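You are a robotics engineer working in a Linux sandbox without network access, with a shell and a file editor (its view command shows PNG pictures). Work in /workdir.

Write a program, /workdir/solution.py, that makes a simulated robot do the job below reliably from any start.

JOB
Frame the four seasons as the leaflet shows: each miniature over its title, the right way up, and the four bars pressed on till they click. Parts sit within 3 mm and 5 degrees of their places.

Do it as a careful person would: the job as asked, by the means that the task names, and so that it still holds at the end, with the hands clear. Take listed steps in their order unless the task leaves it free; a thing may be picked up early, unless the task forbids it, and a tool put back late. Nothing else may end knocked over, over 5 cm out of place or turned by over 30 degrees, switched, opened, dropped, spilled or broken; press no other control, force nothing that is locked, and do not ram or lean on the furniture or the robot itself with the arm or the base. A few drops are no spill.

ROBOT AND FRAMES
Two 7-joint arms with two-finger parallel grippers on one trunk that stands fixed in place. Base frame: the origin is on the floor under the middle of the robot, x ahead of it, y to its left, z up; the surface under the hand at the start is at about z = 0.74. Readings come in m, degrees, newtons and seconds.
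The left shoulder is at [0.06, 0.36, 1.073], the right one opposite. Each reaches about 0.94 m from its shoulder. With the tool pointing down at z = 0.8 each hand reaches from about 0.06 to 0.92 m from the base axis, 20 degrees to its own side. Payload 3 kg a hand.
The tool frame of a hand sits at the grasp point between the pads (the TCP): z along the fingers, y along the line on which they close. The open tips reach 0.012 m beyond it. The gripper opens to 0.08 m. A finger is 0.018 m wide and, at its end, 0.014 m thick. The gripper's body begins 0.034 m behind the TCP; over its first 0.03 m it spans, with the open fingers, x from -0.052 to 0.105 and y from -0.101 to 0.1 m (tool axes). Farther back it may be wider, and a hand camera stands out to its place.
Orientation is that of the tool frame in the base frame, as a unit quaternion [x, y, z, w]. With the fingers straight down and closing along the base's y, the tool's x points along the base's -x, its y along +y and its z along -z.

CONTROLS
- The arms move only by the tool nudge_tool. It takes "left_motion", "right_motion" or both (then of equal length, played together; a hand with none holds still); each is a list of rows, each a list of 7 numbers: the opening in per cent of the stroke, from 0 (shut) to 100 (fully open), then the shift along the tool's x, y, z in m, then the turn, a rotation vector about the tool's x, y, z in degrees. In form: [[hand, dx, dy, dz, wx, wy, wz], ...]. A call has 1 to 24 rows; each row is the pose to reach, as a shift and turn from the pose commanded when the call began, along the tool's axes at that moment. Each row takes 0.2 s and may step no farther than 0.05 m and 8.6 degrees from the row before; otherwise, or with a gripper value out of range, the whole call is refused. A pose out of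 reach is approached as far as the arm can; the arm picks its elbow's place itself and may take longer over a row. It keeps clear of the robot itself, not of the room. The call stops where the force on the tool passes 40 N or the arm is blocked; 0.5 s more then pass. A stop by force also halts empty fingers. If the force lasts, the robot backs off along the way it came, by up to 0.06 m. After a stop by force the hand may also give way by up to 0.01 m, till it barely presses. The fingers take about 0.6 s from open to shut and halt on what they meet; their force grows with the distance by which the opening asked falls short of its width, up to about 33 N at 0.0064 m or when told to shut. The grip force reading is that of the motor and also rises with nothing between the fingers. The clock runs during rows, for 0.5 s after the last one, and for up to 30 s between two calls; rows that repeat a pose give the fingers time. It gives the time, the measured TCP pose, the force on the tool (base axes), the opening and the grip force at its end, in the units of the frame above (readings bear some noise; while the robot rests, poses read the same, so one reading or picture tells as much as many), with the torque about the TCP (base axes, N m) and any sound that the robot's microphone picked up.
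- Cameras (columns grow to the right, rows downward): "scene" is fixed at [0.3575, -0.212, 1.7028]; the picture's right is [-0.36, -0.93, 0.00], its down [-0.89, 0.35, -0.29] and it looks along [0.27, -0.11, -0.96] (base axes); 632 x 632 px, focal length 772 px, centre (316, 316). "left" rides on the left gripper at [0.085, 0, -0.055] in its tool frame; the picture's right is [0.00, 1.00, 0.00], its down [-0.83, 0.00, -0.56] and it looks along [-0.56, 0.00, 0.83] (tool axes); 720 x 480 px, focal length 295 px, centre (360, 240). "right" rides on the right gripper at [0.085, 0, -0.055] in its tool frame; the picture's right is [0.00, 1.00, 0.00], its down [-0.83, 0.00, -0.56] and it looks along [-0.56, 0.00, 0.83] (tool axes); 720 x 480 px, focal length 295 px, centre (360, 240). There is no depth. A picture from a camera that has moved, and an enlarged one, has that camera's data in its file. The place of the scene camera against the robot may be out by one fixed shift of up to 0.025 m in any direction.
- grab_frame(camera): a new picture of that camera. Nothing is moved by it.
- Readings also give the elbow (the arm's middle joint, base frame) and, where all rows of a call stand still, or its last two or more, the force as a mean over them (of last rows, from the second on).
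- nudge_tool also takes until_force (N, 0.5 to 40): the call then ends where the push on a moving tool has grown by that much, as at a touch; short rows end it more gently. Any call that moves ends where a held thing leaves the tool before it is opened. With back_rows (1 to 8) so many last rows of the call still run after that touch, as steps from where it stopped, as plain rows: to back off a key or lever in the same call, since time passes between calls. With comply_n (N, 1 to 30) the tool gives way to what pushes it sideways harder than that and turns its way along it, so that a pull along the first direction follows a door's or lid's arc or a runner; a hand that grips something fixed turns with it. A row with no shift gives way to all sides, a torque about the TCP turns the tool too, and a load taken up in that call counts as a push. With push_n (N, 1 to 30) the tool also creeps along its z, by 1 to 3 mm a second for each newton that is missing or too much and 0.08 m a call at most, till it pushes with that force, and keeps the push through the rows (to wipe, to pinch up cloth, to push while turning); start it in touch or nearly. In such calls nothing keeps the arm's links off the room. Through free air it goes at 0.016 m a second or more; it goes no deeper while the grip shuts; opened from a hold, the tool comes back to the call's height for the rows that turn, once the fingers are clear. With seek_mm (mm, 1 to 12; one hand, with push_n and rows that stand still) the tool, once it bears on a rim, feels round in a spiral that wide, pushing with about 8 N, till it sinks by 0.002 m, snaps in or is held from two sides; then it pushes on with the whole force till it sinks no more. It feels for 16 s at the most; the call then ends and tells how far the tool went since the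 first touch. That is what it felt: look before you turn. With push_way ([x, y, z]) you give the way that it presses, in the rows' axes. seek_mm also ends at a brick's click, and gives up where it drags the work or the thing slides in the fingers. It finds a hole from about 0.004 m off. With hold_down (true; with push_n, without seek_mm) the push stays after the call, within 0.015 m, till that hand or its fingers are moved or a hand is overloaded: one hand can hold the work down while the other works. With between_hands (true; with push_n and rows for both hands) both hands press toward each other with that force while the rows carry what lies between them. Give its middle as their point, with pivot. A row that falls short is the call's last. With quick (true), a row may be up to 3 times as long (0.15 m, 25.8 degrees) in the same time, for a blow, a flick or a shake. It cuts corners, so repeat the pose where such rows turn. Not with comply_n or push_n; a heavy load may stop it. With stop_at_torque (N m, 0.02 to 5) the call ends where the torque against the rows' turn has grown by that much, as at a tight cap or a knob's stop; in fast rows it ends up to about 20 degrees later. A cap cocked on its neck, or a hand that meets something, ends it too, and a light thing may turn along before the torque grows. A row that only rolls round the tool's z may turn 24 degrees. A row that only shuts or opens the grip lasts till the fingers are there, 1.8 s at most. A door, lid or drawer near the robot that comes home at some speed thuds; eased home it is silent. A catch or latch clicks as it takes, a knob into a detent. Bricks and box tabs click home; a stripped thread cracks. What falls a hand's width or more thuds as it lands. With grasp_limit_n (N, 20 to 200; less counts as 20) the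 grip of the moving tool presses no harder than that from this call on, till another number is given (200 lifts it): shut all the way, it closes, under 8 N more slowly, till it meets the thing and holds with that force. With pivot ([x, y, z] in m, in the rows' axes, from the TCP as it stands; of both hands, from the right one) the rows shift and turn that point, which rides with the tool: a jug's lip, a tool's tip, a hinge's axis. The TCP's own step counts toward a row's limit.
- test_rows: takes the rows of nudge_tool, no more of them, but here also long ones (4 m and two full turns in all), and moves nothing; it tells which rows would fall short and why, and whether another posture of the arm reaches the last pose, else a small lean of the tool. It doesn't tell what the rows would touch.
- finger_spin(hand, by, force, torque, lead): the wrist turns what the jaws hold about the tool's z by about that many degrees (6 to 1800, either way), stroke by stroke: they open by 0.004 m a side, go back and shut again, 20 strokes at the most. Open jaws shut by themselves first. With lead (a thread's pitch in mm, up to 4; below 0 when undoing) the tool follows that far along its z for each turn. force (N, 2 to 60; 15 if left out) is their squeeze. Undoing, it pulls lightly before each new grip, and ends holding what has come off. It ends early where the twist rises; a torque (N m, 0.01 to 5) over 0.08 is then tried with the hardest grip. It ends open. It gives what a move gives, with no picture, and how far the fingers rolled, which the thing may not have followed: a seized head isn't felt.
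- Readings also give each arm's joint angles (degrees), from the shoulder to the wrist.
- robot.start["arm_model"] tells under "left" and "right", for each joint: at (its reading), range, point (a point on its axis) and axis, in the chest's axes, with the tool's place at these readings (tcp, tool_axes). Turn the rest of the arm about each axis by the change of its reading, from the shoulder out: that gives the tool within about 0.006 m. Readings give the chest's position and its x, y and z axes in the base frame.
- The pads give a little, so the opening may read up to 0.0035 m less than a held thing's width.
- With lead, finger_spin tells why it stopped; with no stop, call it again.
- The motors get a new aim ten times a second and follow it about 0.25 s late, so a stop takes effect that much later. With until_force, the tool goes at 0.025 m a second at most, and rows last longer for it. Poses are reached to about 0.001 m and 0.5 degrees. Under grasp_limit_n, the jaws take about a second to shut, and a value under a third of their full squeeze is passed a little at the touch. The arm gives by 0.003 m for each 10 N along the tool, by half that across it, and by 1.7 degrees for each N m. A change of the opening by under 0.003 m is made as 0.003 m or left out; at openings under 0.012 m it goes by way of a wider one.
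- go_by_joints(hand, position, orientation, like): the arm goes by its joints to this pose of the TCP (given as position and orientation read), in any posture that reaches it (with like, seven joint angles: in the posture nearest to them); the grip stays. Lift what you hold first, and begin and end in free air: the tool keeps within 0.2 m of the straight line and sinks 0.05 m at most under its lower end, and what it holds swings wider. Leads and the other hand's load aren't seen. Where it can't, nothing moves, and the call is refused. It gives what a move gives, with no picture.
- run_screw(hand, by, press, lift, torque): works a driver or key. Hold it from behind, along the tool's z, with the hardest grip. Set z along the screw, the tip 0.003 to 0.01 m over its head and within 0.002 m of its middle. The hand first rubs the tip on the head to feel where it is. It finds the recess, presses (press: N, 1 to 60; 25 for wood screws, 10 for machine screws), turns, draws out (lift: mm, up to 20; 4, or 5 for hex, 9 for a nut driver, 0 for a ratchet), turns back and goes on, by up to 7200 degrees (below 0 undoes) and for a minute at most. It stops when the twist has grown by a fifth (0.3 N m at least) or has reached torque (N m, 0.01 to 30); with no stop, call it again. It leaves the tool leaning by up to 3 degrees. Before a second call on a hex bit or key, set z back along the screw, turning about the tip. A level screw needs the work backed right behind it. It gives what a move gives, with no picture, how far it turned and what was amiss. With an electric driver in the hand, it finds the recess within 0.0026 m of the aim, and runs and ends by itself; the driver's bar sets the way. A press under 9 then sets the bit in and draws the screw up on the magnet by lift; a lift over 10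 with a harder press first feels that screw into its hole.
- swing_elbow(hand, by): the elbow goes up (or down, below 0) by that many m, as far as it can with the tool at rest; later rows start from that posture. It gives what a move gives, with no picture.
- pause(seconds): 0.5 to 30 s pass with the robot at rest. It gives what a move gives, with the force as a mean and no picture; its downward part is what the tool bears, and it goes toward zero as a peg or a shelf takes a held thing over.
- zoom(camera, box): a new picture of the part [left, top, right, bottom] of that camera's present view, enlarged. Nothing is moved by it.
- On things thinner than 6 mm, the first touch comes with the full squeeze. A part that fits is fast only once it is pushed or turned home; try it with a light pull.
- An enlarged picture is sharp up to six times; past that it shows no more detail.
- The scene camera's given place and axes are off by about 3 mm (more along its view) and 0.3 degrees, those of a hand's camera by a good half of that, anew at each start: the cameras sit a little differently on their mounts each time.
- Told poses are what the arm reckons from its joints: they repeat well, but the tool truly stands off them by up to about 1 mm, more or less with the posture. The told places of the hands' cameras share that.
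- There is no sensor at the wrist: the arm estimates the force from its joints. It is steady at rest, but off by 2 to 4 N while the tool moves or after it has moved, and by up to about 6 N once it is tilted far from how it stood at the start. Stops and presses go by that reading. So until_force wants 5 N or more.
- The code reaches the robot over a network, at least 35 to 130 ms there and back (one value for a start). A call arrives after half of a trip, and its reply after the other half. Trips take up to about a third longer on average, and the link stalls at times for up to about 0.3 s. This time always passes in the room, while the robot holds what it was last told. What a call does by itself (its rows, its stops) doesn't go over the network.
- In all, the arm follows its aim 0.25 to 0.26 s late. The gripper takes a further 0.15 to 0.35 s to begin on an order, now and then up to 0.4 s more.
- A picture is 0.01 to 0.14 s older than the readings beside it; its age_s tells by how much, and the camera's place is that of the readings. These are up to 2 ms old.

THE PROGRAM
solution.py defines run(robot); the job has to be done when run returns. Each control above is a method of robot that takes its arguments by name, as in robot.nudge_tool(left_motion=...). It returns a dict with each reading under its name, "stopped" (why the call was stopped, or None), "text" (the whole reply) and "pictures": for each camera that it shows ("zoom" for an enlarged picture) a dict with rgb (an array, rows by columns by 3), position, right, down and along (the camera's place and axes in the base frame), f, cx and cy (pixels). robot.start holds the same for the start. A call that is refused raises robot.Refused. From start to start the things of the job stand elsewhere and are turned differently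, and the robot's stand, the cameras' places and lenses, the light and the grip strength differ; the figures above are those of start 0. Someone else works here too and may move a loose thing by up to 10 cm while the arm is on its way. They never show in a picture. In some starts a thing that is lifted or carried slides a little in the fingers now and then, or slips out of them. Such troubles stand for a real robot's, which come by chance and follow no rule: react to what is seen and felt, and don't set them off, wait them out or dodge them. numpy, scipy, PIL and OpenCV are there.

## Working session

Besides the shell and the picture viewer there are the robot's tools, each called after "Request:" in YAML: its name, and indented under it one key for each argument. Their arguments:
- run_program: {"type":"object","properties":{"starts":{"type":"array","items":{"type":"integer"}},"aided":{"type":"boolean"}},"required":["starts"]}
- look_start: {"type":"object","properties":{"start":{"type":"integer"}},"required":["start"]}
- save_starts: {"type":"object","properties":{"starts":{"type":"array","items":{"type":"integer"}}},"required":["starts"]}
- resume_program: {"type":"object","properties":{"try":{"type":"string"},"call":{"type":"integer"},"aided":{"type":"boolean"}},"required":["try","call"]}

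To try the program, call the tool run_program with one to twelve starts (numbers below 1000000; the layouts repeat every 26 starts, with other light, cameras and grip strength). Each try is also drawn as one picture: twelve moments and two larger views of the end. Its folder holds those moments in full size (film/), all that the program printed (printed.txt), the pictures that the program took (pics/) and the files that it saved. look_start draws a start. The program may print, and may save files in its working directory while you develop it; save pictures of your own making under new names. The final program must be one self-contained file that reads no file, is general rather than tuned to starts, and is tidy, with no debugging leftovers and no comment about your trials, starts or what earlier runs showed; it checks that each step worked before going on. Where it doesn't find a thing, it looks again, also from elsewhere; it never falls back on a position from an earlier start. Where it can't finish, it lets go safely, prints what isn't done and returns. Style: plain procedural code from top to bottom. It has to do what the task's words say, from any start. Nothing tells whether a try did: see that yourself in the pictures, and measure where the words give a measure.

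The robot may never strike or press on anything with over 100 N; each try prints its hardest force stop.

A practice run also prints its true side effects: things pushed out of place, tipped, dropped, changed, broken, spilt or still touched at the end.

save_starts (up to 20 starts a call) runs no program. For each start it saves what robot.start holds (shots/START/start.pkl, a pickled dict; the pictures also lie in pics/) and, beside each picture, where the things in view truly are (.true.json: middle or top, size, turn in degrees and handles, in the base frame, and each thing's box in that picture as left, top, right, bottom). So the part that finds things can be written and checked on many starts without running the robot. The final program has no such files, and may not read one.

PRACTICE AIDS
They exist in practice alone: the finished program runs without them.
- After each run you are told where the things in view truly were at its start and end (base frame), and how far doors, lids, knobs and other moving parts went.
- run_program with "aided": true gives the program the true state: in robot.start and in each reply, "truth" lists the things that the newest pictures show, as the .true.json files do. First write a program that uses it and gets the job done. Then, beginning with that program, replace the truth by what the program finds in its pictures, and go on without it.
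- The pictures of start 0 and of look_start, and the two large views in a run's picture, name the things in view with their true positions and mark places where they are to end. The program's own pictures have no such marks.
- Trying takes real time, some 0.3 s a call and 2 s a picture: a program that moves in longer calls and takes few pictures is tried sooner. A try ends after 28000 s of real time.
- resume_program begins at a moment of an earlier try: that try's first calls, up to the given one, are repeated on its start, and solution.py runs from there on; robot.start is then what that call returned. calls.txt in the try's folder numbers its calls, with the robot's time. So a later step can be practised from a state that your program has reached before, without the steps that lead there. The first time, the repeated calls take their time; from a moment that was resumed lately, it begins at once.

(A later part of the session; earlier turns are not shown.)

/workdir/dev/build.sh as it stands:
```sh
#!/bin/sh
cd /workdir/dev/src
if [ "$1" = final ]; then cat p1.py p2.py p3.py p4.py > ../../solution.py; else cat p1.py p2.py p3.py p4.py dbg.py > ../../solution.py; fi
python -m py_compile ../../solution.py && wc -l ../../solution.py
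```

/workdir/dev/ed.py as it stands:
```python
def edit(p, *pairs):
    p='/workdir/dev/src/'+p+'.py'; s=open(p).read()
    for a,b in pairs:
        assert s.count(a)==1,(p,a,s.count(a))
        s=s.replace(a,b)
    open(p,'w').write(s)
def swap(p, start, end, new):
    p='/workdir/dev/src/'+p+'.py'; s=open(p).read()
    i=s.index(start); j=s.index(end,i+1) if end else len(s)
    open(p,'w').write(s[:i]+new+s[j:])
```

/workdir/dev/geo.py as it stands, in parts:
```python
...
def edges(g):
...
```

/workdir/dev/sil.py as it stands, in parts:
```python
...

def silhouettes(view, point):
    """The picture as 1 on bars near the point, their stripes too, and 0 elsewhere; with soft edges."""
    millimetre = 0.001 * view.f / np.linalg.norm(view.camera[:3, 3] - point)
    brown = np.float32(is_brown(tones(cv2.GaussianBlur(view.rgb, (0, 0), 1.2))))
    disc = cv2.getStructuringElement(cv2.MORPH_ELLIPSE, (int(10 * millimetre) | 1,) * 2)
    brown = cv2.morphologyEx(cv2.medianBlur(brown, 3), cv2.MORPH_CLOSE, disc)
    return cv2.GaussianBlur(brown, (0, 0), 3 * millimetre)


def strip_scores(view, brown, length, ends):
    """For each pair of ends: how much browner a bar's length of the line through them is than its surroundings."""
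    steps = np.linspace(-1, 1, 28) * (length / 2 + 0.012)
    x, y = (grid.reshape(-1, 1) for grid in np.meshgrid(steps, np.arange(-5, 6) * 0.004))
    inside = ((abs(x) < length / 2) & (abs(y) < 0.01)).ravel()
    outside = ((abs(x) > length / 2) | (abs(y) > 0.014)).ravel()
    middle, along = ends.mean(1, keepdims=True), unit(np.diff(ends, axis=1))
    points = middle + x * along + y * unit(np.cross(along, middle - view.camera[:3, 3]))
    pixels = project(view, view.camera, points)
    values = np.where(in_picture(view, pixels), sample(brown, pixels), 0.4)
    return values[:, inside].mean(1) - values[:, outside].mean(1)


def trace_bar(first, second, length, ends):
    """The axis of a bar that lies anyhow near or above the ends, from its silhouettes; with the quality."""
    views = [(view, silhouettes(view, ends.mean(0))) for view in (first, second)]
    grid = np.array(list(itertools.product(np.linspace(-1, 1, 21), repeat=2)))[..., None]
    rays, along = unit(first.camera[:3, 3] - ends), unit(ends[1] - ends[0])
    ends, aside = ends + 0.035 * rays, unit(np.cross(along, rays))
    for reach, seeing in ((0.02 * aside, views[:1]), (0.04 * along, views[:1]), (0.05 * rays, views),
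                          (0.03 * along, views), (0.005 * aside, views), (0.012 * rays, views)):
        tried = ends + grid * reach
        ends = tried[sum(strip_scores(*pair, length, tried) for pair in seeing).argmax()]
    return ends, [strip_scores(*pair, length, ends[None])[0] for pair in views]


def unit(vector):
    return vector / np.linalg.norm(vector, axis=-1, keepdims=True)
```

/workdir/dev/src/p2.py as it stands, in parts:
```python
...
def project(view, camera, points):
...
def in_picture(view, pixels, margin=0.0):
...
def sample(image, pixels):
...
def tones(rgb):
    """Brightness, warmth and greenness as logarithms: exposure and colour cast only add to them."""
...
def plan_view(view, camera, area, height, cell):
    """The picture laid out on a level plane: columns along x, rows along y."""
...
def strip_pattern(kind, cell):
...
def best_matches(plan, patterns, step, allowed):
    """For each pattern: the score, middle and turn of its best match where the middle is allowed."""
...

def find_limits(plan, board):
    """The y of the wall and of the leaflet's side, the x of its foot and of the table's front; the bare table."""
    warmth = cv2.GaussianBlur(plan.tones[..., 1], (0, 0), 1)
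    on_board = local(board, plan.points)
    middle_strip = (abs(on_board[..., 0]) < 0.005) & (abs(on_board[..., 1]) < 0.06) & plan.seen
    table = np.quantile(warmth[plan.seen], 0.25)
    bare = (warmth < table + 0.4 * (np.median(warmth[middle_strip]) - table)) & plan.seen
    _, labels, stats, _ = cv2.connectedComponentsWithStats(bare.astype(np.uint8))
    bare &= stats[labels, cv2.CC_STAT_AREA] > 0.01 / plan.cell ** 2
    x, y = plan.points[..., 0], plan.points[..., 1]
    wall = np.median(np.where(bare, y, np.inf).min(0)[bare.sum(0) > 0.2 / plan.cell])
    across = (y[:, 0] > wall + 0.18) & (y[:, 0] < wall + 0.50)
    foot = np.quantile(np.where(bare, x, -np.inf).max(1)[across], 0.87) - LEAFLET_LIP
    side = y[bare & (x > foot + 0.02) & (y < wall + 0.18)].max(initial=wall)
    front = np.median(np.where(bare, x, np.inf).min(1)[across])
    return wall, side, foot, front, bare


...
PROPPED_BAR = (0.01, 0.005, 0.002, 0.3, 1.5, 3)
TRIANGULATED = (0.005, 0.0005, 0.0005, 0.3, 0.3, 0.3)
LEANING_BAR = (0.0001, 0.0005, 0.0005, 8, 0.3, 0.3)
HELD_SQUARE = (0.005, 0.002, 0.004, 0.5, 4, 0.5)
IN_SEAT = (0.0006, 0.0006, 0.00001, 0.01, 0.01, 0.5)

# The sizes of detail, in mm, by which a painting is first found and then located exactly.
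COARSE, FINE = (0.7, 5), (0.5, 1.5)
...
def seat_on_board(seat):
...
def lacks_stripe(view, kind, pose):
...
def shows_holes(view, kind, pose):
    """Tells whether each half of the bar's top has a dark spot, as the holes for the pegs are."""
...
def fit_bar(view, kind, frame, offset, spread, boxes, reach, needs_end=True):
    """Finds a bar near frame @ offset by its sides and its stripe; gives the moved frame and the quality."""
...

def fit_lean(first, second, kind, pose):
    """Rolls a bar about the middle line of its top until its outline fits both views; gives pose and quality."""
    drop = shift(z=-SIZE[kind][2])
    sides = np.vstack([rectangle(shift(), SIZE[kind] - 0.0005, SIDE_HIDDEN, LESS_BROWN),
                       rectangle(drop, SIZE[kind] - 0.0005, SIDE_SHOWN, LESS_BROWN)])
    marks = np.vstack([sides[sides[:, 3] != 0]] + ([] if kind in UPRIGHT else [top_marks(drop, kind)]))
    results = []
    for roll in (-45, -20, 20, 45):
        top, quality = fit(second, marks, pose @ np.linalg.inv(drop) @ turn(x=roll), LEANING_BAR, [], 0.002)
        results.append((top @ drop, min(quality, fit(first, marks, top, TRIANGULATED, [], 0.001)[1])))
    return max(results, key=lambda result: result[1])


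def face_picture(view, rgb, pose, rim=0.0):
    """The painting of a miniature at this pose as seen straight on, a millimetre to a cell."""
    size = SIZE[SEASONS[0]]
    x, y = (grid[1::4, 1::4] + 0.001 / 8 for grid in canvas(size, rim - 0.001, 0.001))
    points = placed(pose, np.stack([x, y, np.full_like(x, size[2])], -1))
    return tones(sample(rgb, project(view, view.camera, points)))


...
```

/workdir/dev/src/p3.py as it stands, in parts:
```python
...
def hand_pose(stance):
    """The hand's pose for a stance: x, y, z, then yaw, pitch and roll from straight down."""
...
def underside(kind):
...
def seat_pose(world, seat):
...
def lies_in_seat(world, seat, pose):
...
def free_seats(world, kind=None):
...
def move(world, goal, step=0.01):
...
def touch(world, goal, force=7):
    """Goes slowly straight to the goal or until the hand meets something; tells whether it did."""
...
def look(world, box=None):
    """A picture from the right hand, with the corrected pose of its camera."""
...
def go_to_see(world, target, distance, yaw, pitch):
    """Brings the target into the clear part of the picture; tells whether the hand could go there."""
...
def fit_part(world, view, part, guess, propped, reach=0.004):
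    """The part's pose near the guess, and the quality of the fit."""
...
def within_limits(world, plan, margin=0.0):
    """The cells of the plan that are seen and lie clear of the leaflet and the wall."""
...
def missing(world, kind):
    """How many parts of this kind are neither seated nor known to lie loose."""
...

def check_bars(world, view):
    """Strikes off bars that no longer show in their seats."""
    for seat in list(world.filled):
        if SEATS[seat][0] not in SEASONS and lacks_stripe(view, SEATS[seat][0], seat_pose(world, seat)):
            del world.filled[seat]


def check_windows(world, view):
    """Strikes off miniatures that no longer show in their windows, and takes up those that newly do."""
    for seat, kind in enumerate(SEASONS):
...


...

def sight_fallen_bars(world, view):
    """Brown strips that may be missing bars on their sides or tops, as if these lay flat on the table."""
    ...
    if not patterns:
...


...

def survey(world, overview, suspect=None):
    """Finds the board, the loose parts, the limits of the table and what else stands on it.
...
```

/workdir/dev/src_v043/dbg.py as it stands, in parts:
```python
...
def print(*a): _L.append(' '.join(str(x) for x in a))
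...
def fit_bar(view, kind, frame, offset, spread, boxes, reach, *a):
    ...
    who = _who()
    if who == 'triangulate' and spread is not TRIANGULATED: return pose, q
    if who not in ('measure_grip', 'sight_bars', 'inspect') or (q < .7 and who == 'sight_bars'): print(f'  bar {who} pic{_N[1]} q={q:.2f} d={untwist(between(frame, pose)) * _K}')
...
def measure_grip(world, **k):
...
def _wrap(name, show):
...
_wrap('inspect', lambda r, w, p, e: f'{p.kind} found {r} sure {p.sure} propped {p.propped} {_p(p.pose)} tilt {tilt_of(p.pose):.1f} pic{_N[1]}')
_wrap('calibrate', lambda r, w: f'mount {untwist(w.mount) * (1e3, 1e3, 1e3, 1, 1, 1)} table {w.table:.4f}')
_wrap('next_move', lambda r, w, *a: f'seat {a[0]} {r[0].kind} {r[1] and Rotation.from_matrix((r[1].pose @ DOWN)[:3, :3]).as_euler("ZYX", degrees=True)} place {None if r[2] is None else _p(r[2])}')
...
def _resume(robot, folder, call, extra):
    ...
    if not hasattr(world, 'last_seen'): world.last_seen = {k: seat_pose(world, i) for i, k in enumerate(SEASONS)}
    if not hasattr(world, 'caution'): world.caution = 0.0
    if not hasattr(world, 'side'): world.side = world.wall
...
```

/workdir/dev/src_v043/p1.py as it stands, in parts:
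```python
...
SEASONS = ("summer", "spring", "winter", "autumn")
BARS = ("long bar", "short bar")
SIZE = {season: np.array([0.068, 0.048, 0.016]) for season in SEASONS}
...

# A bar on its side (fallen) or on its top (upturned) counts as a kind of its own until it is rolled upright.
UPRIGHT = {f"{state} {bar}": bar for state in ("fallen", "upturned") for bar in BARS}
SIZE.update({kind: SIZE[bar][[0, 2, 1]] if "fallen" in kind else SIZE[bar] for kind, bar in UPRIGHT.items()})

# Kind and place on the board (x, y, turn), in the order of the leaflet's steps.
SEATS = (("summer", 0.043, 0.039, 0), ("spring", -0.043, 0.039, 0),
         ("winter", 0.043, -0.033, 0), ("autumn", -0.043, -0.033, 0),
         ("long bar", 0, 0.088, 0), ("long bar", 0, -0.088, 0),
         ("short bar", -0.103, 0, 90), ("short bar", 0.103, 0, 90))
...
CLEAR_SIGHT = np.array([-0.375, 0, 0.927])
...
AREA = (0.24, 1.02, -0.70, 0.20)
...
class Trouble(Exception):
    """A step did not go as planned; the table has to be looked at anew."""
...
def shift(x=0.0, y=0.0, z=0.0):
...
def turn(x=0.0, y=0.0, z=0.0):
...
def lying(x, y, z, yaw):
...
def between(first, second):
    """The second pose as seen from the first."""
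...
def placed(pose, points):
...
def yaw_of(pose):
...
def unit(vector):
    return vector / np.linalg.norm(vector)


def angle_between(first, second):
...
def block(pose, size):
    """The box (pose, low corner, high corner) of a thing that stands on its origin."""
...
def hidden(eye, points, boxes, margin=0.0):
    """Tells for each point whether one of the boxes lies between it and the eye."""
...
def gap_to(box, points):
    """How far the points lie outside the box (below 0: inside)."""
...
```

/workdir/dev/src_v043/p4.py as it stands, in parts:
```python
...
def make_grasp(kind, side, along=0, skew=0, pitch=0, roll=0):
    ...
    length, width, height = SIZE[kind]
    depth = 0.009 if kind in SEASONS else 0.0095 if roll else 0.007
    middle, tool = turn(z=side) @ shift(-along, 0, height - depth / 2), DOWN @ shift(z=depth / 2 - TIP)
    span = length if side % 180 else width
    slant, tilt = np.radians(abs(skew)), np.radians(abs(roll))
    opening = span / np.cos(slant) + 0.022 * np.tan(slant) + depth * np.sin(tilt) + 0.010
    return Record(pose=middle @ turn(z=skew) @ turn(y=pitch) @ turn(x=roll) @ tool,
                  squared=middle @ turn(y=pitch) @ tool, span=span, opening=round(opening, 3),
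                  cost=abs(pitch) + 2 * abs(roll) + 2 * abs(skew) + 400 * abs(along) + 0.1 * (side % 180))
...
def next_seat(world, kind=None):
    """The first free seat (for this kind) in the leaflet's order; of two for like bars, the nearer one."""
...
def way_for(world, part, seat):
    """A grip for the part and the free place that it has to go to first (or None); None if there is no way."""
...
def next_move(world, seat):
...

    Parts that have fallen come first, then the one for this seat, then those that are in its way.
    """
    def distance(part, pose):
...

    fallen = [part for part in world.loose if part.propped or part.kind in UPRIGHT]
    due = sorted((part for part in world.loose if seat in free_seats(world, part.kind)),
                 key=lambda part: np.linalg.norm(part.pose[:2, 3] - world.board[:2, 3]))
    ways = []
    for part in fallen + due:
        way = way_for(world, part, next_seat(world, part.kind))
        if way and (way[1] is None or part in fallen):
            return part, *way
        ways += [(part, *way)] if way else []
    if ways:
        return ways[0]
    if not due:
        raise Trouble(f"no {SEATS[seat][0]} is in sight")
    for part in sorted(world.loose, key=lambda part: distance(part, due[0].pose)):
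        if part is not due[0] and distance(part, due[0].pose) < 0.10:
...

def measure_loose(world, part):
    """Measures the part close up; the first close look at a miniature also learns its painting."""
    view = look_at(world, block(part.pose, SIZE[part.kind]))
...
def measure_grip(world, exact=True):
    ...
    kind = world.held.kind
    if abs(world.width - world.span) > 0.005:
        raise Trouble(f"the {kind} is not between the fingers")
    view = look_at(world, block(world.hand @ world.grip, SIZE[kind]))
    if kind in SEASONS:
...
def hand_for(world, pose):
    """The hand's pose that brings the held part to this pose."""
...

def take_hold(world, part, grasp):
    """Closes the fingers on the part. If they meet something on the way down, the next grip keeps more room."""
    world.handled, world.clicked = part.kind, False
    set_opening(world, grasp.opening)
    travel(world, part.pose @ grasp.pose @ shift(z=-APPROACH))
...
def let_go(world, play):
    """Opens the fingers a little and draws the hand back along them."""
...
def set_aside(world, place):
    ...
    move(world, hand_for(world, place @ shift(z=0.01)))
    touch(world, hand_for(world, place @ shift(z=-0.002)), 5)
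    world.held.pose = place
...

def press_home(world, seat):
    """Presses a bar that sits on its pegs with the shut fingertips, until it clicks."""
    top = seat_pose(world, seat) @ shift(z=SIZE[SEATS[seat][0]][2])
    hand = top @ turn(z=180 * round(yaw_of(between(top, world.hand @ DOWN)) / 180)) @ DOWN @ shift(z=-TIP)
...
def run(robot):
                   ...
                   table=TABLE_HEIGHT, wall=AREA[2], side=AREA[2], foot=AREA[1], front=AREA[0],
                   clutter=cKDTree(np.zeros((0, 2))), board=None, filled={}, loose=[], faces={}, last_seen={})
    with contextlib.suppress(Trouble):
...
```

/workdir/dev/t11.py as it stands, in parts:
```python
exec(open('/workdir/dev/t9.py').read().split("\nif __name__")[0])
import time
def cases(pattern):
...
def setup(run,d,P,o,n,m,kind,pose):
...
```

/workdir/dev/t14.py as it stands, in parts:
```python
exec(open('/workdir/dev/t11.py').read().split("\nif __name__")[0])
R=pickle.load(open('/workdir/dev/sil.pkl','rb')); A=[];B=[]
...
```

View /workdir/dev/a.png

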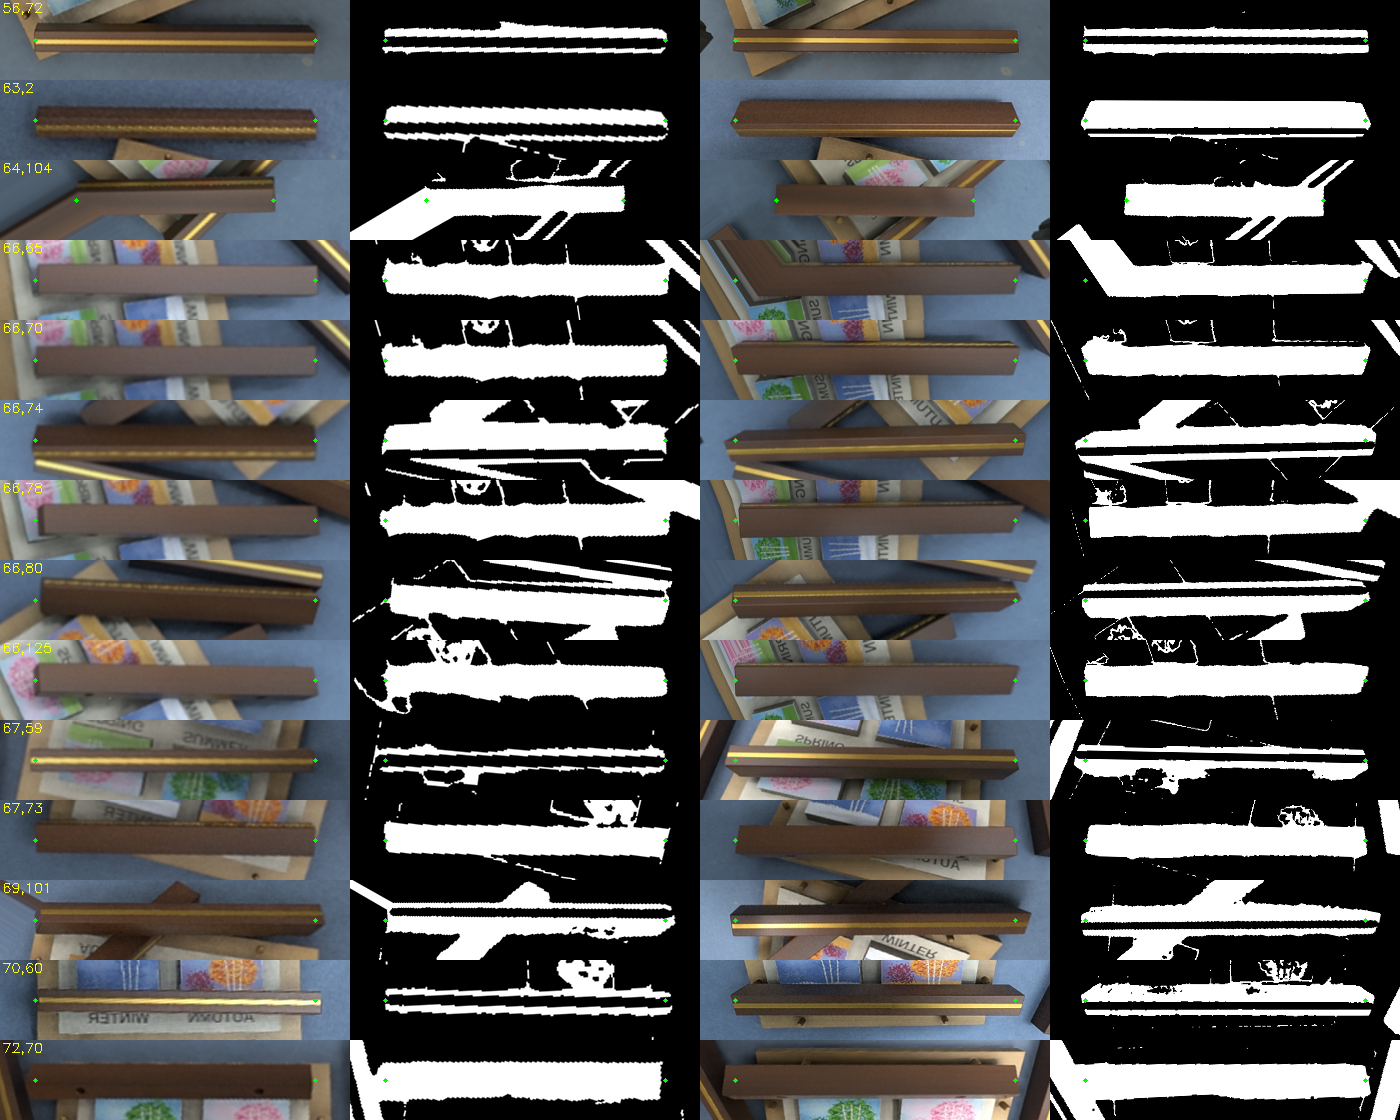

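```bash
cd /workdir; cat > /tmp/e.py <<'E'
exec(open('/workdir/dev/ed.py').read())
edit('p1',('''    return vector / np.linalg.norm(vector)
''','''    return vector / np.linalg.norm(vector, axis=-1, keepdims=True)
'''),
('''# A bar on its side (fallen) or on its top (upturned) counts as a kind of its own until it is rolled upright.
UPRIGHT = {f"{state} {bar}": bar for state in ("fallen", "upturned") for bar in BARS}
SIZE.update({kind: SIZE[bar][[0, 2, 1]] if "fallen" in kind else SIZE[bar] for kind, bar in UPRIGHT.items()})
''','''# A bar that is not upright counts as a kind of its own: on its side, on its top, or lying anyhow. Width and height.
BAR_STATES = {"fallen": (0.024, 0.018), "upturned": (0.018, 0.024), "tumbled": (0.021, 0.024)}
UPRIGHT = {f"{state} {bar}": bar for state in BAR_STATES for bar in BARS}
SIZE.update({f"{state} {bar}": np.r_[SIZE[bar][0], BAR_STATES[state]] for state in BAR_STATES for bar in BARS})
'''))
edit('p2',('LEANING_BAR = (0.0001, 0.0005, 0.0005, 8, 0.3, 0.3)\n',''))
swap('p2','def fit_lean','def face_picture','')
edit('p2',('''def find_limits(plan, board):''','''def silhouettes(view, point):
    """The picture as 1 where it has the reddish brown of a bar, stripe and all, and 0 elsewhere; with soft edges.

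    Colours are judged against the table's, which are the coolest; sizes hold near the point.
    """
    colour = tones(cv2.GaussianBlur(view.rgb, (0, 0), 1.2))
    table = np.median(colour[colour[..., 1] < np.quantile(colour[..., 1], 0.2)], axis=0)
    brightness, warmth, greenness = np.moveaxis(colour - table, -1, 0)
    brown = (brightness < 0.4) & (warmth > 0.3) & (greenness > -0.17) & (greenness < 0.1 * warmth - 0.05)
    millimetre = 0.001 * view.f / np.linalg.norm(view.camera[:3, 3] - point)
    disc = cv2.getStructuringElement(cv2.MORPH_ELLIPSE, (int(12 * millimetre) | 1,) * 2)
    brown = cv2.morphologyEx(cv2.medianBlur(np.float32(brown), 3), cv2.MORPH_CLOSE, disc)
    return cv2.GaussianBlur(brown, (0, 0), 3 * millimetre)


def strip_scores(view, brown, length, ends):
    """For each pair of ends: how much browner a bar's length of the line through them is than its surroundings."""
    half = length / 2 + 0.005
    x, y = (grid.reshape(-1, 1) for grid in np.meshgrid(np.linspace(-1, 1, 28) * (half + 0.012),
                                                        np.arange(-5, 6) * 0.004))
    inside, outside = (abs(x) < half) & (abs(y) < 0.01), (abs(x) > half) | (abs(y) > 0.014)
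    middle, along = ends.mean(1, keepdims=True), unit(np.diff(ends, axis=1))
    pixels = project(view, view.camera, middle + x * along + y * unit(np.cross(along, middle - view.camera[:3, 3])))
    values = np.where(in_picture(view, pixels), sample(brown, pixels), 0.4)
    return values[:, inside.ravel()].mean(1) - values[:, outside.ravel()].mean(1)


def trace_axis(first, second, length, ends):
    """The ends of a bar's axis from its silhouettes, and how well it shows in each of the two views.

    It is sought where the first view sees the given ends, and up to 0.085 m nearer to that view.
    """
    views = [(view, silhouettes(view, ends.mean(0))) for view in (first, second)]
    grid = np.array(list(itertools.product(np.linspace(-1, 1, 21), repeat=2)))[..., None]
    rays, along = unit(first.camera[:3, 3] - ends), unit(ends[1] - ends[0])
    ends, aside = ends + 0.035 * rays, unit(np.cross(along, rays))
    for reach, judges in ((0.02 * aside, views[:1]), (0.04 * along, views[:1]), (0.05 * rays, views),
                          (0.03 * along, views), (0.005 * aside, views), (0.012 * rays, views)):
        tried = ends + grid * reach
        ends = tried[sum(strip_scores(*judge, length, tried) for judge in judges).argmax()]
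    return ends, np.array([strip_scores(*judge, length, ends[None])[0] for judge in views])


def find_limits(plan, board):'''))
swap('p3','def check_bars','def check_windows','''def check_bars(world, view):
    """Counts the bars that have clicked as seated only while they show in their seats."""
    for seat in world.pressed:
        world.filled[seat] = seat_on_board(seat)
        if lacks_stripe(view, SEATS[seat][0], seat_pose(world, seat)):
            del world.filled[seat]


''')
swap('p3','def sight_fallen_bars','def survey','''def bar_boxes(world):
    seated = [block(seat_pose(world, seat), SIZE[SEATS[seat][0]]) for seat in world.filled if SEATS[seat][0] in BARS]
    return seated + [block(part.pose, SIZE[part.kind]) for part in world.loose if part.kind not in SEASONS]


def sight_fallen_bars(world, view):
    """Brown strips that may be missing bars, as if these lay on their sides on the table."""
    patterns = {kind: strip_pattern(kind, 0.002) for kind in UPRIGHT if "fallen" in kind and missing(world, kind)}
    if not patterns:
        return
    plan = plan_view(view, view.camera, AREA, world.table + SIZE["fallen long bar"][2], 0.002)
    brown = sample(silhouettes(view, world.board[:3, 3]), project(view, view.camera, plan.points)) > 0.5
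    brown &= within_limits(world, plan)
    brown[brown] = ~hidden(view.camera[:3, 3], plan.points[brown], bar_boxes(world), 0.002)
    for _ in range(3):
        plan.tones = np.float32(brown)
        kind, (score, middle, yaw) = max(best_matches(plan, patterns, 2, brown).items(), key=lambda match: match[1][0])
        if score < 0.55:
            return
        pose = lying(*middle[:2], world.table, yaw)
        brown &= gap_to(block(pose, SIZE[kind]), plan.points) > 0.008
        yield Record(kind=kind, pose=pose, sure=False, propped=False)


def top_ends(kind, pose):
    """The ends of the middle line of a bar's top."""
    length, _, height = SIZE[kind]
    return placed(pose, [(-length / 2, 0, height), (length / 2, 0, height)])


def pose_between(first, last):
    """The unrolled pose midway between two points, with its x toward the last."""
    x, y, z = last - first
    return lying(*(first + last) / 2, np.degrees(np.arctan2(y, x))) @ turn(y=-np.degrees(np.arctan2(z, np.hypot(x, y))))


def sight_plane(kind, pose, eye):
    """The downward normal of the plane through the eye and the middle line of the bar's top."""
    normal = unit(np.cross(*top_ends(kind, pose) - eye))
    return normal if normal[2] < 0 else -normal


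def triangulate(first, second, kind, guess):
    """An unrolled bar's pose near the guess, from its edges in two views; with its quality."""
    eye, near = first.camera[:3, 3], second.camera[:3, 3]
    poses = [fit_bar(view, kind, guess, np.eye(4), PROPPED_BAR, [], 0.004)[0] for view in (first, second)]
    normal, rays = sight_plane(kind, poses[0], eye), top_ends(kind, poses[1]) - near
    top = pose_between(*near + rays * ((eye - near) @ normal / (rays @ normal))[:, None])
    return fit_bar(second, kind, top @ shift(z=-SIZE[kind][2]), np.eye(4), TRIANGULATED, [], 0.001)


def identify_bar(world, first, second, part):
    """The kind and pose of the bar that two views show near the part's guessed place; None if there is none."""
    bar = UPRIGHT.get(part.kind, part.kind)
    ends, scores = trace_axis(first, second, SIZE[bar][0], top_ends(part.kind, part.pose))
    axis = pose_between(*ends)
    known = any(gap_to(box, placed(axis, [(-0.04, 0, 0), (0.04, 0, 0)])).max() < 0 for box in bar_boxes(world))
    if known or (scores < (0.3, 0.55)).any():
        return None
    other = "upturned" if shows_holes(second, bar, axis @ shift(z=-SIZE[bar][2] / 2)) else "fallen"
    for kind in (bar, f"{other} {bar}"):
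        guess = axis @ shift(z=-SIZE[kind][2] / 2)
        pose, quality = triangulate(first, second, kind, guess)
        if quality > 0.75 and (abs(top_ends(kind, between(guess, pose)) - top_ends(kind, shift())) < AGREED).all():
            return kind, pose
    return f"tumbled {bar}", axis @ shift(z=-SIZE[bar][2] / 2)


def view_closely(world, part, eye):
    """A picture of the part from close by; of a bar, from well aside of the eye. None if the hand cannot go there."""
    if part.kind in SEASONS:
        way, slant, distance = -part.pose[:3, 2], 30, 0.15
    else:
        way, slant, distance = unit(part.pose[:3, 3] - eye) + 0.6 * sight_plane(part.kind, part.pose, eye), 0, 0.2
    angles = itertools.product(yaw_of(part.pose) + np.arange(0, 360, 45), (15, 0, -15, -30))
    angles = sorted(angles, key=lambda pair: abs(
        angle_between(way, hand_pose([0, 0, 0, *pair, 0])[:3, :3] @ CLEAR_SIGHT) - slant) + abs(pair[1]) / 5)
    if any(go_to_see(world, part.pose[:3, 3] + (0, 0, 0.025), distance, *pair) for pair in angles[:14]):
        return look(world)
    return None


def inspect(world, part, first):
    """Looks closely at a part, seen in the first view, that may lie on something; tells whether it is there."""
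    view, found = view_closely(world, part, first.camera[:3, 3]), None
    if view and part.kind in SEASONS:
        pose, quality = fit_part(world, view, part, part.pose, True)
        found = (part.kind, pose) if quality > 0.75 else None
    elif view:
        found = identify_bar(world, first, view, part)
    if not found:
        return part.sure
    kind, pose = found
    heights = placed(pose, underside(kind))[:, 2] - world.table
    if not -0.008 < heights.min() < 0.045:
        return part.sure
    raised = heights.max() > 0.007 or "tumbled" in kind
    if raised or kind != part.kind or not part.sure:
        part.kind, part.pose = kind, pose if raised else lying(*pose[:2, 3], world.table, yaw_of(pose))
    seated = kind not in UPRIGHT and any(lies_in_seat(world, seat, pose) for seat in free_seats(world, kind))
    part.propped = raised and not seated
    return True


''')
edit('p2',('''# The sizes of detail''','''# How far the ends of a bar, found by its edges, may lie from those of its silhouette.
AGREED = (0.012, 0.004, 0.010)

# The sizes of detail'''))
edit('p4',('''    depth = 0.009 if kind in SEASONS else 0.0095 if roll else 0.007
''','''    depth = 0.009 if kind in SEASONS else 0.016 if "tumbled" in kind else 0.0095 if roll else 0.007
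'''),
('''depth * np.sin(tilt) + 0.010
''','''depth * np.sin(tilt) + 0.010
    opening += 0.008 if "tumbled" in kind else 0
'''),
('''    fallen = [part for part in world.loose if part.propped or part.kind in UPRIGHT]
    due = sorted((part for part in world.loose if seat in free_seats(world, part.kind)),
                 key=lambda part: np.linalg.norm(part.pose[:2, 3] - world.board[:2, 3]))
    ways = []
    for part in fallen + due:
        way = way_for(world, part, next_seat(world, part.kind))
        if way and (way[1] is None or part in fallen):
            return part, *way
        ways += [(part, *way)] if way else []
    if ways:
        return ways[0]
    if not due:
        raise Trouble(f"no {SEATS[seat][0]} is in sight")
''','''    due = sorted((part for part in world.loose if part.propped), key=lambda part: -part.pose[2, 3])
    if not due and missing(world, SEATS[seat][0]):
        raise Trouble(f"a {SEATS[seat][0]} is not in sight")
    due = due or sorted((part for part in world.loose if seat in free_seats(world, part.kind)),
                        key=lambda part: np.linalg.norm(part.pose[:2, 3] - world.board[:2, 3]))
    ways = []
    for part in due:
        way = way_for(world, part, next_seat(world, part.kind))
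        if way and (way[1] is None or part.propped):
            return part, *way
        ways += [(part, *way)] if way else []
    if ways:
        return ways[0]
'''),
('''    Parts that have fallen come first, then the one for this seat, then those that are in its way.
''','''    Parts that have fallen onto something come first, then the one for this seat, then those that are in its way.
'''),
('''    if abs(world.width - world.span) > 0.005:
        raise Trouble(f"the {kind} is not between the fingers")
''','''    if not -0.005 < world.width - world.span < (0.012 if "tumbled" in kind else 0.005):
        raise Trouble(f"the {kind} is not between the fingers")
    if "tumbled" in kind:
        return
'''),
('''    measure_loose(world, part)
    move(''','''    if "tumbled" not in part.kind:
        measure_loose(world, part)
    move('''),
('''    take_hold(world, part, grasp)
    move(world, shift(z=0.012) @ world.hand, 0.005)
    measure_grip(world, exact=False)
''','''    """Takes the part and lifts it a little; if it then hangs by its very edge, it is set back."""
    take_hold(world, part, grasp)
    move(world, shift(z=0.012) @ world.hand, 0.005)
    measure_grip(world, exact=False)
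    if (world.grip @ grasp.squared)[2, 3] > 0.007:
        touch(world, hand_for(world, shift(z=-0.003) @ part.pose), 5)
        let_go(world, grasp.opening - grasp.span)
        raise Trouble(f"the {part.kind} slid down in the fingers")
'''),
('''place @ shift(z=-0.002)), 5)''','''place @ shift(z=-0.005)), 5)'''),
('''        press_home(world, seat)
''','''        press_home(world, seat)
        world.pressed.add(seat)
'''),
('''board=None, filled={}, loose=[], faces={}, last_seen={})''','''board=None, filled={}, pressed=set(), loose=[],
                   faces={}, last_seen={})'''))
edit('dbg',("    if not hasattr(world, 'caution')","    if not hasattr(world, 'pressed'): world.pressed = {s for s in world.filled if s > 3}\n    if not hasattr(world, 'caution')"),
("_wrap('calibrate'","_wrap('trace_axis', lambda r, *a: f'{r[1]} h {(r[0][:, 2] - .74) * 1e3}')\n_wrap('calibrate'"),
("if who == 'triangulate' and spread is not TRIANGULATED","if who in ('triangulate', '<listcomp>') and spread is not TRIANGULATED"))
E
python /tmp/e.py; dev/build.sh; grep -n "stripe_ends\|bar_between\|fit_lean" dev/src/p*.py
cat > dev/t12.py <<'E'
exec(open('/workdir/dev/t11.py').read().split("\nif __name__")[0]); stripe_ends=top_ends
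_t=triangulate; T=[]
def triangulate(a,b,kind,guess):
    pose,q=_t(a,b,kind,guess); T.append((kind[:3],q,top_ends(kind,between(guess,pose))-top_ends(kind,shift()))); return pose,q
_a=trace_axis; A=[0]
def trace_axis(*a):
    A[0]=_a(*a); return A[0]
good=[]; seen={}
for c in cases(sys.argv[1]):
    run,d,P,o,n,m,kind,pose=c
    key=(run,kind,m[2],m[4],tuple((pose[:2,3]/.01).round())); seen[key]=seen.get(key,0)+1
    if seen[key]>(1 if m[2]=='True' else 2): continue
    w,first,v,part=setup(*c); T.clear(); r=identify_bar(w,first,v,part)
    if r and 'tum' not in r[0]: good.append([*A[0][1],T[-1][1],*T[-1][2].T.ravel()*1e3])
    if (r and r[0])!=(kind if m[2]=='True' else None):
        print(run[:3],run[9:],n,kind.replace(' bar',''),m[2][0],m[4][0],'->',r and r[0][:-4],A[0][1],'h',(1e3*(A[0][0][:,2]-w.table)).round().astype(int),*[f'{k} {q:.2f} {(1e3*e.T.ravel()[1:]).round().astype(int)}' for k,q,e in T if q>.4])
print(len(good),np.mean(good,0),np.std(good,0),np.min(good,0),np.max(good,0),sep='\n')
E
time python dev/t12.py '0[34]*'
```

```text
1956 ../../solution.py
030 18 95 long F F -> fallen long [0.91 0.92] h [13 15] fal 0.95 [ 1  0 -1 -5 -9]
031 22 57 long T T -> tumbled long [0.88 0.79] h [29 10] lon 0.74 [ 0 -2  0 -3  2] fal 0.55 [-1  1  3 -1  2]
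034 5 2 fallen long T F -> tumbled long [0.85 0.82] h [12 16] fal 0.70 [-2  1  1 -4 -5]
034 5 9 fallen long T F -> tumbled long [0.86 0.79] h [15 13] fal 0.59 [-2  0  0 -5 -5]
035 5 3 fallen long T F -> tumbled long [0.84 0.79] h [15 14] fal 0.75 [-3  2 -1 -7 -1]
035 5 22 fallen long T T -> tumbled long [0.61 0.55] h [18 11] fal 0.66 [-6  1  0 -9  5]
035 5 24 fallen long T F -> tumbled long [0.93 0.9 ] h [13 13] fal 0.68 [-6  0  0 -7 -4]
035 5 26 fallen long T F -> tumbled long [0.93 0.92] h [17 11] fal 0.69 [-6 -1  1 -9 -3]
035 5 31 fallen long T F -> tumbled long [0.94 0.92] h [13 13] fal 0.58 [-7  0  0 -7 -5]
036 40 19 fallen long T T -> None [0.11 0.75] h [32 41]
038 29 102 short T F -> tumbled short [0.74 0.77] h [32 28] fal 0.77 [-3  4  4 -2  2]
038 30 92 short T F -> upturned short [0.77 0.77] h [31 30] upt 0.83 [-3  0  2 -3 -4]
038 35 59 fallen long T F -> tumbled long [0.82 0.88] h [15 12] fal 0.75 [-2  0  1 -3 -1]
038 35 64 fallen long T F -> tumbled long [0.89 0.91] h [14 15] fal 0.60 [ 1 -1  0 -3 -5]
038 35 68 fallen long T F -> tumbled long [0.92 0.86] h [17 17]
038 35 71 fallen long T T -> upturned long [0.88 0.77] h [16 12] upt 1.00 [-8  1  0 -1  2]
038 35 74 fallen long T F -> tumbled long [0.91 0.77] h [15 15] upt 0.74 [ 2  0  0 -1 -1]
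038 39 113 long T F -> fallen long [0.84 0.88] h [20 15] fal 0.80 [ 1  0  0 -2  0]
038 39 116 fallen long T F -> tumbled long [0.89 0.91] h [16 16] fal 0.50 [ 3  1  1 -7 -6]
038 39 121 fallen long T F -> tumbled long [0.89 0.92] h [16 15] fal 0.60 [-4  1  0 -8 -4]
039 35 2 upturned long T F -> tumbled long [0.92 0.85] h [18 17]
040 40 11 fallen long F F -> long [0.68 0.86] h [ 9 15] lon 0.89 [ 2 -1  0  2 -3]
040 40 12 fallen long F F -> long [0.68 0.86] h [ 9 15] lon 0.92 [ 2 -1  0  2 -3]
040 40 30 fallen short F F -> short [0.66 0.82] h [12 17] sho 0.89 [ 4  1 -2  0 -4]
040 40 31 fallen short F F -> short [0.66 0.82] h [12 17] sho 0.97 [ 4  1 -2  0 -4]
040 40 101 fallen short T F -> tumbled short [0.81 0.81] h [17 11] fal 0.70 [2 0 2 3 0]
040 40 111 fallen short T F -> tumbled short [0.89 0.87] h [14 17] fal 0.59 [ 1  0  0 -5 -6]
040 40 116 fallen short T F -> tumbled short [0.92 0.88] h [18 12] fal 0.82 [ -6   0   0 -11   4]
040 45 2 upturned short F F -> short [0.84 0.85] h [12  9] sho 0.99 [-4  1  0 -4  0]
040 45 3 upturned short F F -> short [0.84 0.85] h [12  9] sho 0.99 [-4  1  0 -4  0]
040 45 24 upturned short T F -> short [0.84 0.85] h [17 12] sho 0.99 [-5  1  0 -6  0]
040 45 97 short T F -> tumbled short [0.85 0.82] h [16 13] sho 0.70 [-3  1 -1 -4 -1] fal 0.51 [ -7  -2  -3 -10  14]
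040 51 84 short T F -> tumbled short [0.64 0.63] h [25 13] sho 0.72 [-5  4 -1 -9 -2] fal 0.44 [ -9   1  -3 -10  11]
040 51 97 fallen short F F -> fallen short [0.89 0.87] h [13 17] fal 0.95 [ 0  0  1 -2 -2]
041 53 67 long F F -> fallen long [0.9  0.93] h [14 15] fal 1.00 [ 1  0  1 -5 -6]
041 55 69 long F F -> fallen long [0.9  0.93] h [15 16] fal 0.95 [ 0  1  1 -7 -6]
041 63 61 long F F -> tumbled long [0.89 0.81] h [16 15] lon 0.58 [1 2 3 5 2] fal 0.46 [0 0 1 2 2]
041 63 63 long F F -> tumbled long [0.89 0.77] h [14 14] fal 0.50 [-3  0  0 -1  2]
042 63 2 long T T -> tumbled long [0.87 0.83] h [15 16] lon 0.52 [ 1  0  2  1 -1] fal 0.45 [-3  0  1 -1  2]
042 63 10 long F F -> fallen long [0.88 0.89] h [15 14] fal 0.93 [-2 -1  1 -7 -4]
042 63 14 long F F -> fallen long [0.89 0.87] h [15 15] fal 0.92 [ 0  0  1 -7 -5]
042 63 26 long T F -> tumbled long [0.88 0.92] h [16 18] fal 0.41 [1 0 0 6 1]
043 63 2 long T T -> tumbled long [0.9  0.82] h [15 16] lon 0.56 [2 2 3 6 3] fal 0.46 [1 0 0 4 2]
043 63 4 fallen long T F -> tumbled long [0.84 0.81] h [15 11] fal 0.48 [-1 -3 -2 -7 -5]
044 64 103 short F F -> tumbled short [0.69 0.78] h [18 67] fal 0.51 [ 3  0  3 -4 -5]
044 64 104 fallen short F F -> tumbled short [0.69 0.79] h [30 57]
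044 64 106 short F F -> tumbled short [0.66 0.77] h [27 60] fal 0.57 [ 3  2  2  3 -6]
044 64 107 fallen short F F -> tumbled short [0.66 0.79] h [10 76]
044 64 110 fallen short T T -> tumbled short [0.79 0.76] h [13 82]
044 64 123 fallen short T F -> tumbled short [0.9  0.88] h [16  9] fal 0.50 [ 0 -1  1 -8 -1]
044 64 127 fallen short T F -> tumbled short [0.89 0.77] h [14 14] fal 0.72 [ 6 -2  1 -7 -6]
044 65 34 fallen long F F -> tumbled long [0.49 0.83] h [5 2] lon 0.57 [ 2  0  0 -2  1]
044 66 65 fallen long F F -> tumbled long [0.86 0.72] h [44 40]
044 66 70 fallen long F F -> fallen long [0.87 0.88] h [43 43] fal 0.98 [ 1  0 -1 -4 -4]
044 66 74 long T T -> tumbled long [0.63 0.73] h [29 33]
044 66 77 fallen long F F -> tumbled long [0.67 0.7 ] h [32 21] fal 0.44 [-2  2 -1  4 -2]
044 66 78 fallen long F F -> fallen long [0.79 0.8 ] h [73 15] fal 1.00 [-1  0  0 -5 -5]
044 66 80 fallen long F F -> tumbled long [0.66 0.71] h [32 21] lon 0.57 [-15  -1  -5   8   6] fal 0.48 [-1  1  0  2 -1]
044 66 81 fallen long F F -> fallen long [0.79 0.79] h [72 16] fal 0.99 [ 0  0  0 -4 -6]
044 66 83 long T T -> tumbled long [0.65 0.72] h [23 31] lon 0.48 [-2  1  5 -5 15] fal 0.40 [-1 -1 -1 -2  1]
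044 66 84 fallen long F F -> tumbled long [0.81 0.82] h [68 21] fal 0.54 [-2  1  0 -4 -5]
044 66 85 fallen long F F -> tumbled long [0.65 0.67] h [27 25] fal 0.47 [-5  1  2  0 -7]
044 66 89 fallen long F F -> tumbled long [0.81 0.83] h [68 21] fal 0.52 [ 5  2 -1 -7 -5]
044 66 90 upturned long F F -> tumbled long [0.63 0.69] h [27 25] fal 0.43 [-6  1  2  1 -6]
044 66 93 fallen long T T -> tumbled long [0.6  0.64] h [38 10] fal 0.60 [ 3  1  0  9 -8]
044 66 98 fallen long T T -> tumbled long [0.62 0.71] h [31 22] lon 0.55 [-12  -2  -5  14   7]
044 66 103 fallen long T F -> tumbled long [0.92 0.91] h [11 13] fal 0.58 [ 2  0 -1 -5 -8]
044 66 109 fallen long T F -> tumbled long [0.92 0.91] h [12 12] fal 0.60 [ 2 -1 -1 -5 -8]
044 67 73 fallen long T T -> tumbled long [0.85 0.85] h [38 46]
044 69 60 fallen long T T -> tumbled long [0.92 0.89] h [32 34] fal 0.59 [ 5  0 -2 -3 -7]
044 69 101 long F F -> long [0.79 0.78] h [82  9] lon 0.88 [-5 -2 -3 -2 -1]
044 70 65 upturned long T F -> tumbled long [0.88 0.85] h [16 23] upt 1.00 [  1   0   0  -5 -10]
044 72 57 fallen long F F -> tumbled long [0.85 0.83] h [30 30]
044 72 65 fallen long T T -> tumbled long [0.86 0.8 ] h [30 30] fal 0.41 [ 0  0  0 -1 -1]
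044 72 70 fallen long F F -> tumbled long [0.67 0.71] h [35 29]
044 72 74 fallen long F F -> tumbled long [0.75 0.56] h [28 35]
044 72 84 fallen long F F -> tumbled long [0.86 0.74] h [29 30]
044 72 93 fallen long F F -> tumbled long [0.86 0.83] h [32 29]
044 72 112 fallen long F F -> tumbled long [0.87 0.71] h [32 30]
044 73 53 fallen long T T -> tumbled long [0.89 0.84] h [28 32]
044 73 58 fallen long T F -> tumbled long [0.95 0.92] h [13 13] fal 0.75 [-1  1  0 -3 -6]
044 73 62 fallen long T F -> tumbled long [0.95 0.92] h [15 11] fal 0.58 [-5  0  0 -7 -6]
112
[ 0.84  0.85  0.95 -0.71 -0.74  0.13  0.1  -4.59 -3.72]
[0.09 0.05 0.06 2.03 2.04 0.76 0.85 2.19 2.07]
[ 0.45  0.67  0.75 -7.77 -7.79 -2.13 -2.54 -9.3  -8.5 ]
[0.97 0.93 1.   4.87 4.87 2.18 1.67 2.25 3.58]
real	1m13.092s
user	1m13.725s
sys	0m0.792s
```

```bash
cd /workdir; cat > /tmp/e.py <<'E'
exec(open('/workdir/dev/ed.py').read())
swap('p3','def triangulate','def identify_bar','''def triangulate(first, second, kind, guess):
    """An unrolled bar's pose near the guess, from its edges in two views; with its quality."""
    def fitted(view, ends, spread, reach):
        return fit_bar(view, kind, pose_between(*ends) @ shift(z=-SIZE[kind][2]), np.eye(4), spread, [], reach)

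    eye, near = first.camera[:3, 3], second.camera[:3, 3]
    pose, _ = fitted(first, top_ends(kind, guess), PROPPED_BAR, 0.004)
    ends, normal = top_ends(kind, pose), sight_plane(kind, pose, eye)
    pose, _ = max((fitted(second, ends + unit(eye - ends) * np.array(lifts)[:, None], PROPPED_BAR, 0.004)
                   for lifts in itertools.product((-0.006, 0, 0.006), repeat=2)), key=lambda result: result[1])
    rays = top_ends(kind, pose) - near
    return fitted(second, near + rays * ((eye - near) @ normal / (rays @ normal))[:, None], TRIANGULATED, 0.001)


''')
edit('p2',('''    return ends, np.array([strip_scores(*judge''','''    return ends - (0, 0, SHADED_FOOT), np.array([strip_scores(*judge'''),
('''def silhouettes(view, point):''','''# A bar's foot is lost in its shadow, so that its silhouette lies higher than its axis by this much.
SHADED_FOOT = 0.004


def silhouettes(view, point):'''))
edit('dbg',("if who in ('triangulate', '<listcomp>') and","if who == 'fitted' and"))
E
python /tmp/e.py; dev/build.sh; time python dev/t12.py '0[34]*' | grep -v "^044 66\|^044 72"
```

```text
1965 ../../solution.py
030 18 95 long F F -> fallen long [0.91 0.92] h [ 9 11] fal 0.95 [ 1  0 -1 -1 -5]
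031 22 57 long T T -> tumbled long [0.88 0.79] h [25  6] lon 0.74 [ 0 -2  0  1  5] fal 0.57 [ 0 -3 -1 -6 -2]
035 5 3 fallen long T F -> tumbled long [0.84 0.79] h [11 10] fal 0.75 [-2  2 -1 -4  3]
035 5 22 fallen long T T -> tumbled long [0.61 0.55] h [14  7] fal 0.47 [-5  1  0 -6 10]
036 40 19 fallen long T T -> None [0.11 0.75] h [28 37]
038 29 102 short T F -> tumbled short [0.74 0.77] h [28 24] sho 0.96 [15  1  1 -1  4] fal 0.76 [3 4 4 2 6]
038 30 92 short T F -> tumbled short [0.77 0.77] h [27 26] sho 0.97 [15  1  1  0  1] upt 0.57 [-5  0  2  1  0]
038 35 59 fallen long T F -> tumbled long [0.82 0.88] h [11  8] fal 0.75 [-2  0  1  1  3]
038 35 64 fallen long T F -> tumbled long [0.89 0.91] h [10 11] fal 0.62 [ 1 -1  0  2 -1]
038 35 68 fallen long T F -> tumbled long [0.92 0.86] h [13 13] upt 0.56 [ 0 -1 -1  0  1]
038 35 71 fallen long T T -> tumbled long [0.88 0.77] h [12  8] upt 0.62 [-6  1  0  3  6]
038 35 74 fallen long T F -> upturned long [0.91 0.77] h [11 11] upt 0.99 [-4  0  0  3  3]
038 39 107 fallen long T F -> tumbled long [0.91 0.91] h [9 8] fal 0.58 [ 2  0 -1 -1 -2]
038 39 113 long T F -> fallen long [0.84 0.88] h [16 11] fal 0.89 [-2 -1 -1 -6 -4]
039 35 2 upturned long T F -> tumbled long [0.92 0.85] h [14 13] upt 0.66 [-3 -1  0 -1  1]
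040 40 11 fallen long F F -> long [0.68 0.86] h [ 5 11] lon 0.89 [ 2 -1  0  6  1]
040 40 12 fallen long F F -> long [0.68 0.86] h [ 5 11] lon 0.92 [ 2 -1  0  6  1]
040 40 30 fallen short F F -> short [0.66 0.82] h [ 8 13] sho 0.89 [ 4  1 -2  4  0]
040 40 31 fallen short F F -> short [0.66 0.82] h [ 8 13] sho 0.97 [ 4  1 -2  4  0]
040 40 111 fallen short T F -> tumbled short [0.89 0.87] h [10 13] sho 0.48 [ -3   6   5 -17 -17] fal 0.75 [-3  1  0  0 -1]
040 45 2 upturned short F F -> short [0.84 0.85] h [8 5] sho 0.99 [-4  1  0  0  4]
040 45 3 upturned short F F -> short [0.84 0.85] h [8 5] sho 1.00 [-4  1  0  0  4]
040 45 24 upturned short T F -> short [0.84 0.85] h [13  8] sho 0.99 [-5  1  0 -2  4]
040 45 97 short T F -> tumbled short [0.85 0.82] h [12  9] sho 0.70 [-3  1 -1  0  3] fal 0.75 [-1 -1 -3 -3  0]
040 51 84 short T F -> fallen short [0.64 0.63] h [21  9] sho 0.72 [-6  4 -1 -5  2] fal 0.82 [-5  1 -4 -4  2]
040 51 90 fallen short T F -> tumbled short [0.68 0.67] h [14  7] fal 0.73 [ 0  1  1 -1  3]
040 51 97 fallen short F F -> fallen short [0.89 0.87] h [ 9 13] fal 0.89 [4 0 1 2 1]
040 51 98 fallen short T F -> tumbled short [0.89 0.87] h [ 9 14] fal 0.50 [2 0 1 1 0]
041 53 67 long F F -> fallen long [0.9  0.93] h [10 11] fal 1.00 [ 1  0  1 -1 -2]
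041 55 69 long F F -> fallen long [0.9  0.93] h [11 12] fal 0.95 [ 0  1  1 -3 -2]
041 63 61 long F F -> tumbled long [0.89 0.81] h [12 11] lon 0.58 [1 2 3 9 6]
041 63 63 long F F -> tumbled long [0.89 0.77] h [10 10] lon 0.47 [-3  2  2  3  5] fal 0.45 [-2 -3 -3 -2 -2]
042 63 2 long T T -> tumbled long [0.87 0.83] h [11 12] lon 0.56 [ 1  2  4 10  7] fal 0.43 [  0  -4  -3  -8 -10]
042 63 10 long F F -> fallen long [0.88 0.89] h [11 10] fal 0.93 [-2 -1  1 -3  0]
042 63 14 long F F -> fallen long [0.89 0.87] h [11 11] fal 0.93 [ 0  0  1 -3 -1]
042 63 26 long T F -> fallen long [0.88 0.92] h [12 14] fal 0.99 [ 1  1  1 -4 -4]
043 63 2 long T T -> tumbled long [0.9  0.82] h [11 12] lon 0.47 [0 0 1 0 2]
043 63 4 fallen long T F -> tumbled long [0.84 0.81] h [11  7]
044 64 103 short F F -> tumbled short [0.69 0.78] h [14 63] fal 0.52 [ 5  0  2  1 -9]
044 64 104 fallen short F F -> tumbled short [0.69 0.79] h [26 53]
044 64 106 short F F -> tumbled short [0.66 0.77] h [23 56] fal 0.53 [ 4  0  2 -4 -1]
044 64 107 fallen short F F -> tumbled short [0.66 0.79] h [ 6 72]
044 64 110 fallen short T T -> tumbled short [0.79 0.76] h [ 9 78]
044 65 34 fallen long F F -> tumbled long [0.49 0.83] h [ 1 -2] lon 0.56 [1 0 0 2 5]
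044 67 64 fallen long T T -> tumbled long [0.91 0.9 ] h [39  9] fal 0.72 [-2  1  1 -5 -1]
044 67 73 fallen long T T -> tumbled long [0.85 0.85] h [34 42]
044 69 101 long F F -> long [0.79 0.78] h [78  5] lon 0.88 [-6 -2 -3  2  3]
044 73 53 fallen long T T -> tumbled long [0.89 0.84] h [24 28] fal 0.74 [ 2  1  0  1 -2]
044 73 58 fallen long T F -> tumbled long [0.95 0.92] h [9 9] fal 0.75 [-1  1  1  0 -1]
125
[ 0.85  0.85  0.95 -0.61 -0.64  0.11  0.06 -0.79  0.05]
[0.09 0.05 0.06 2.14 2.18 0.77 0.93 2.24 2.29]
[ 0.45  0.63  0.78 -6.02 -6.76 -2.14 -3.61 -6.79 -6.34]
[0.97 0.93 1.   4.26 4.18 2.2  2.98 6.21 8.38]
real	3m57.863s
user	3m57.288s
sys	0m1.046s
```

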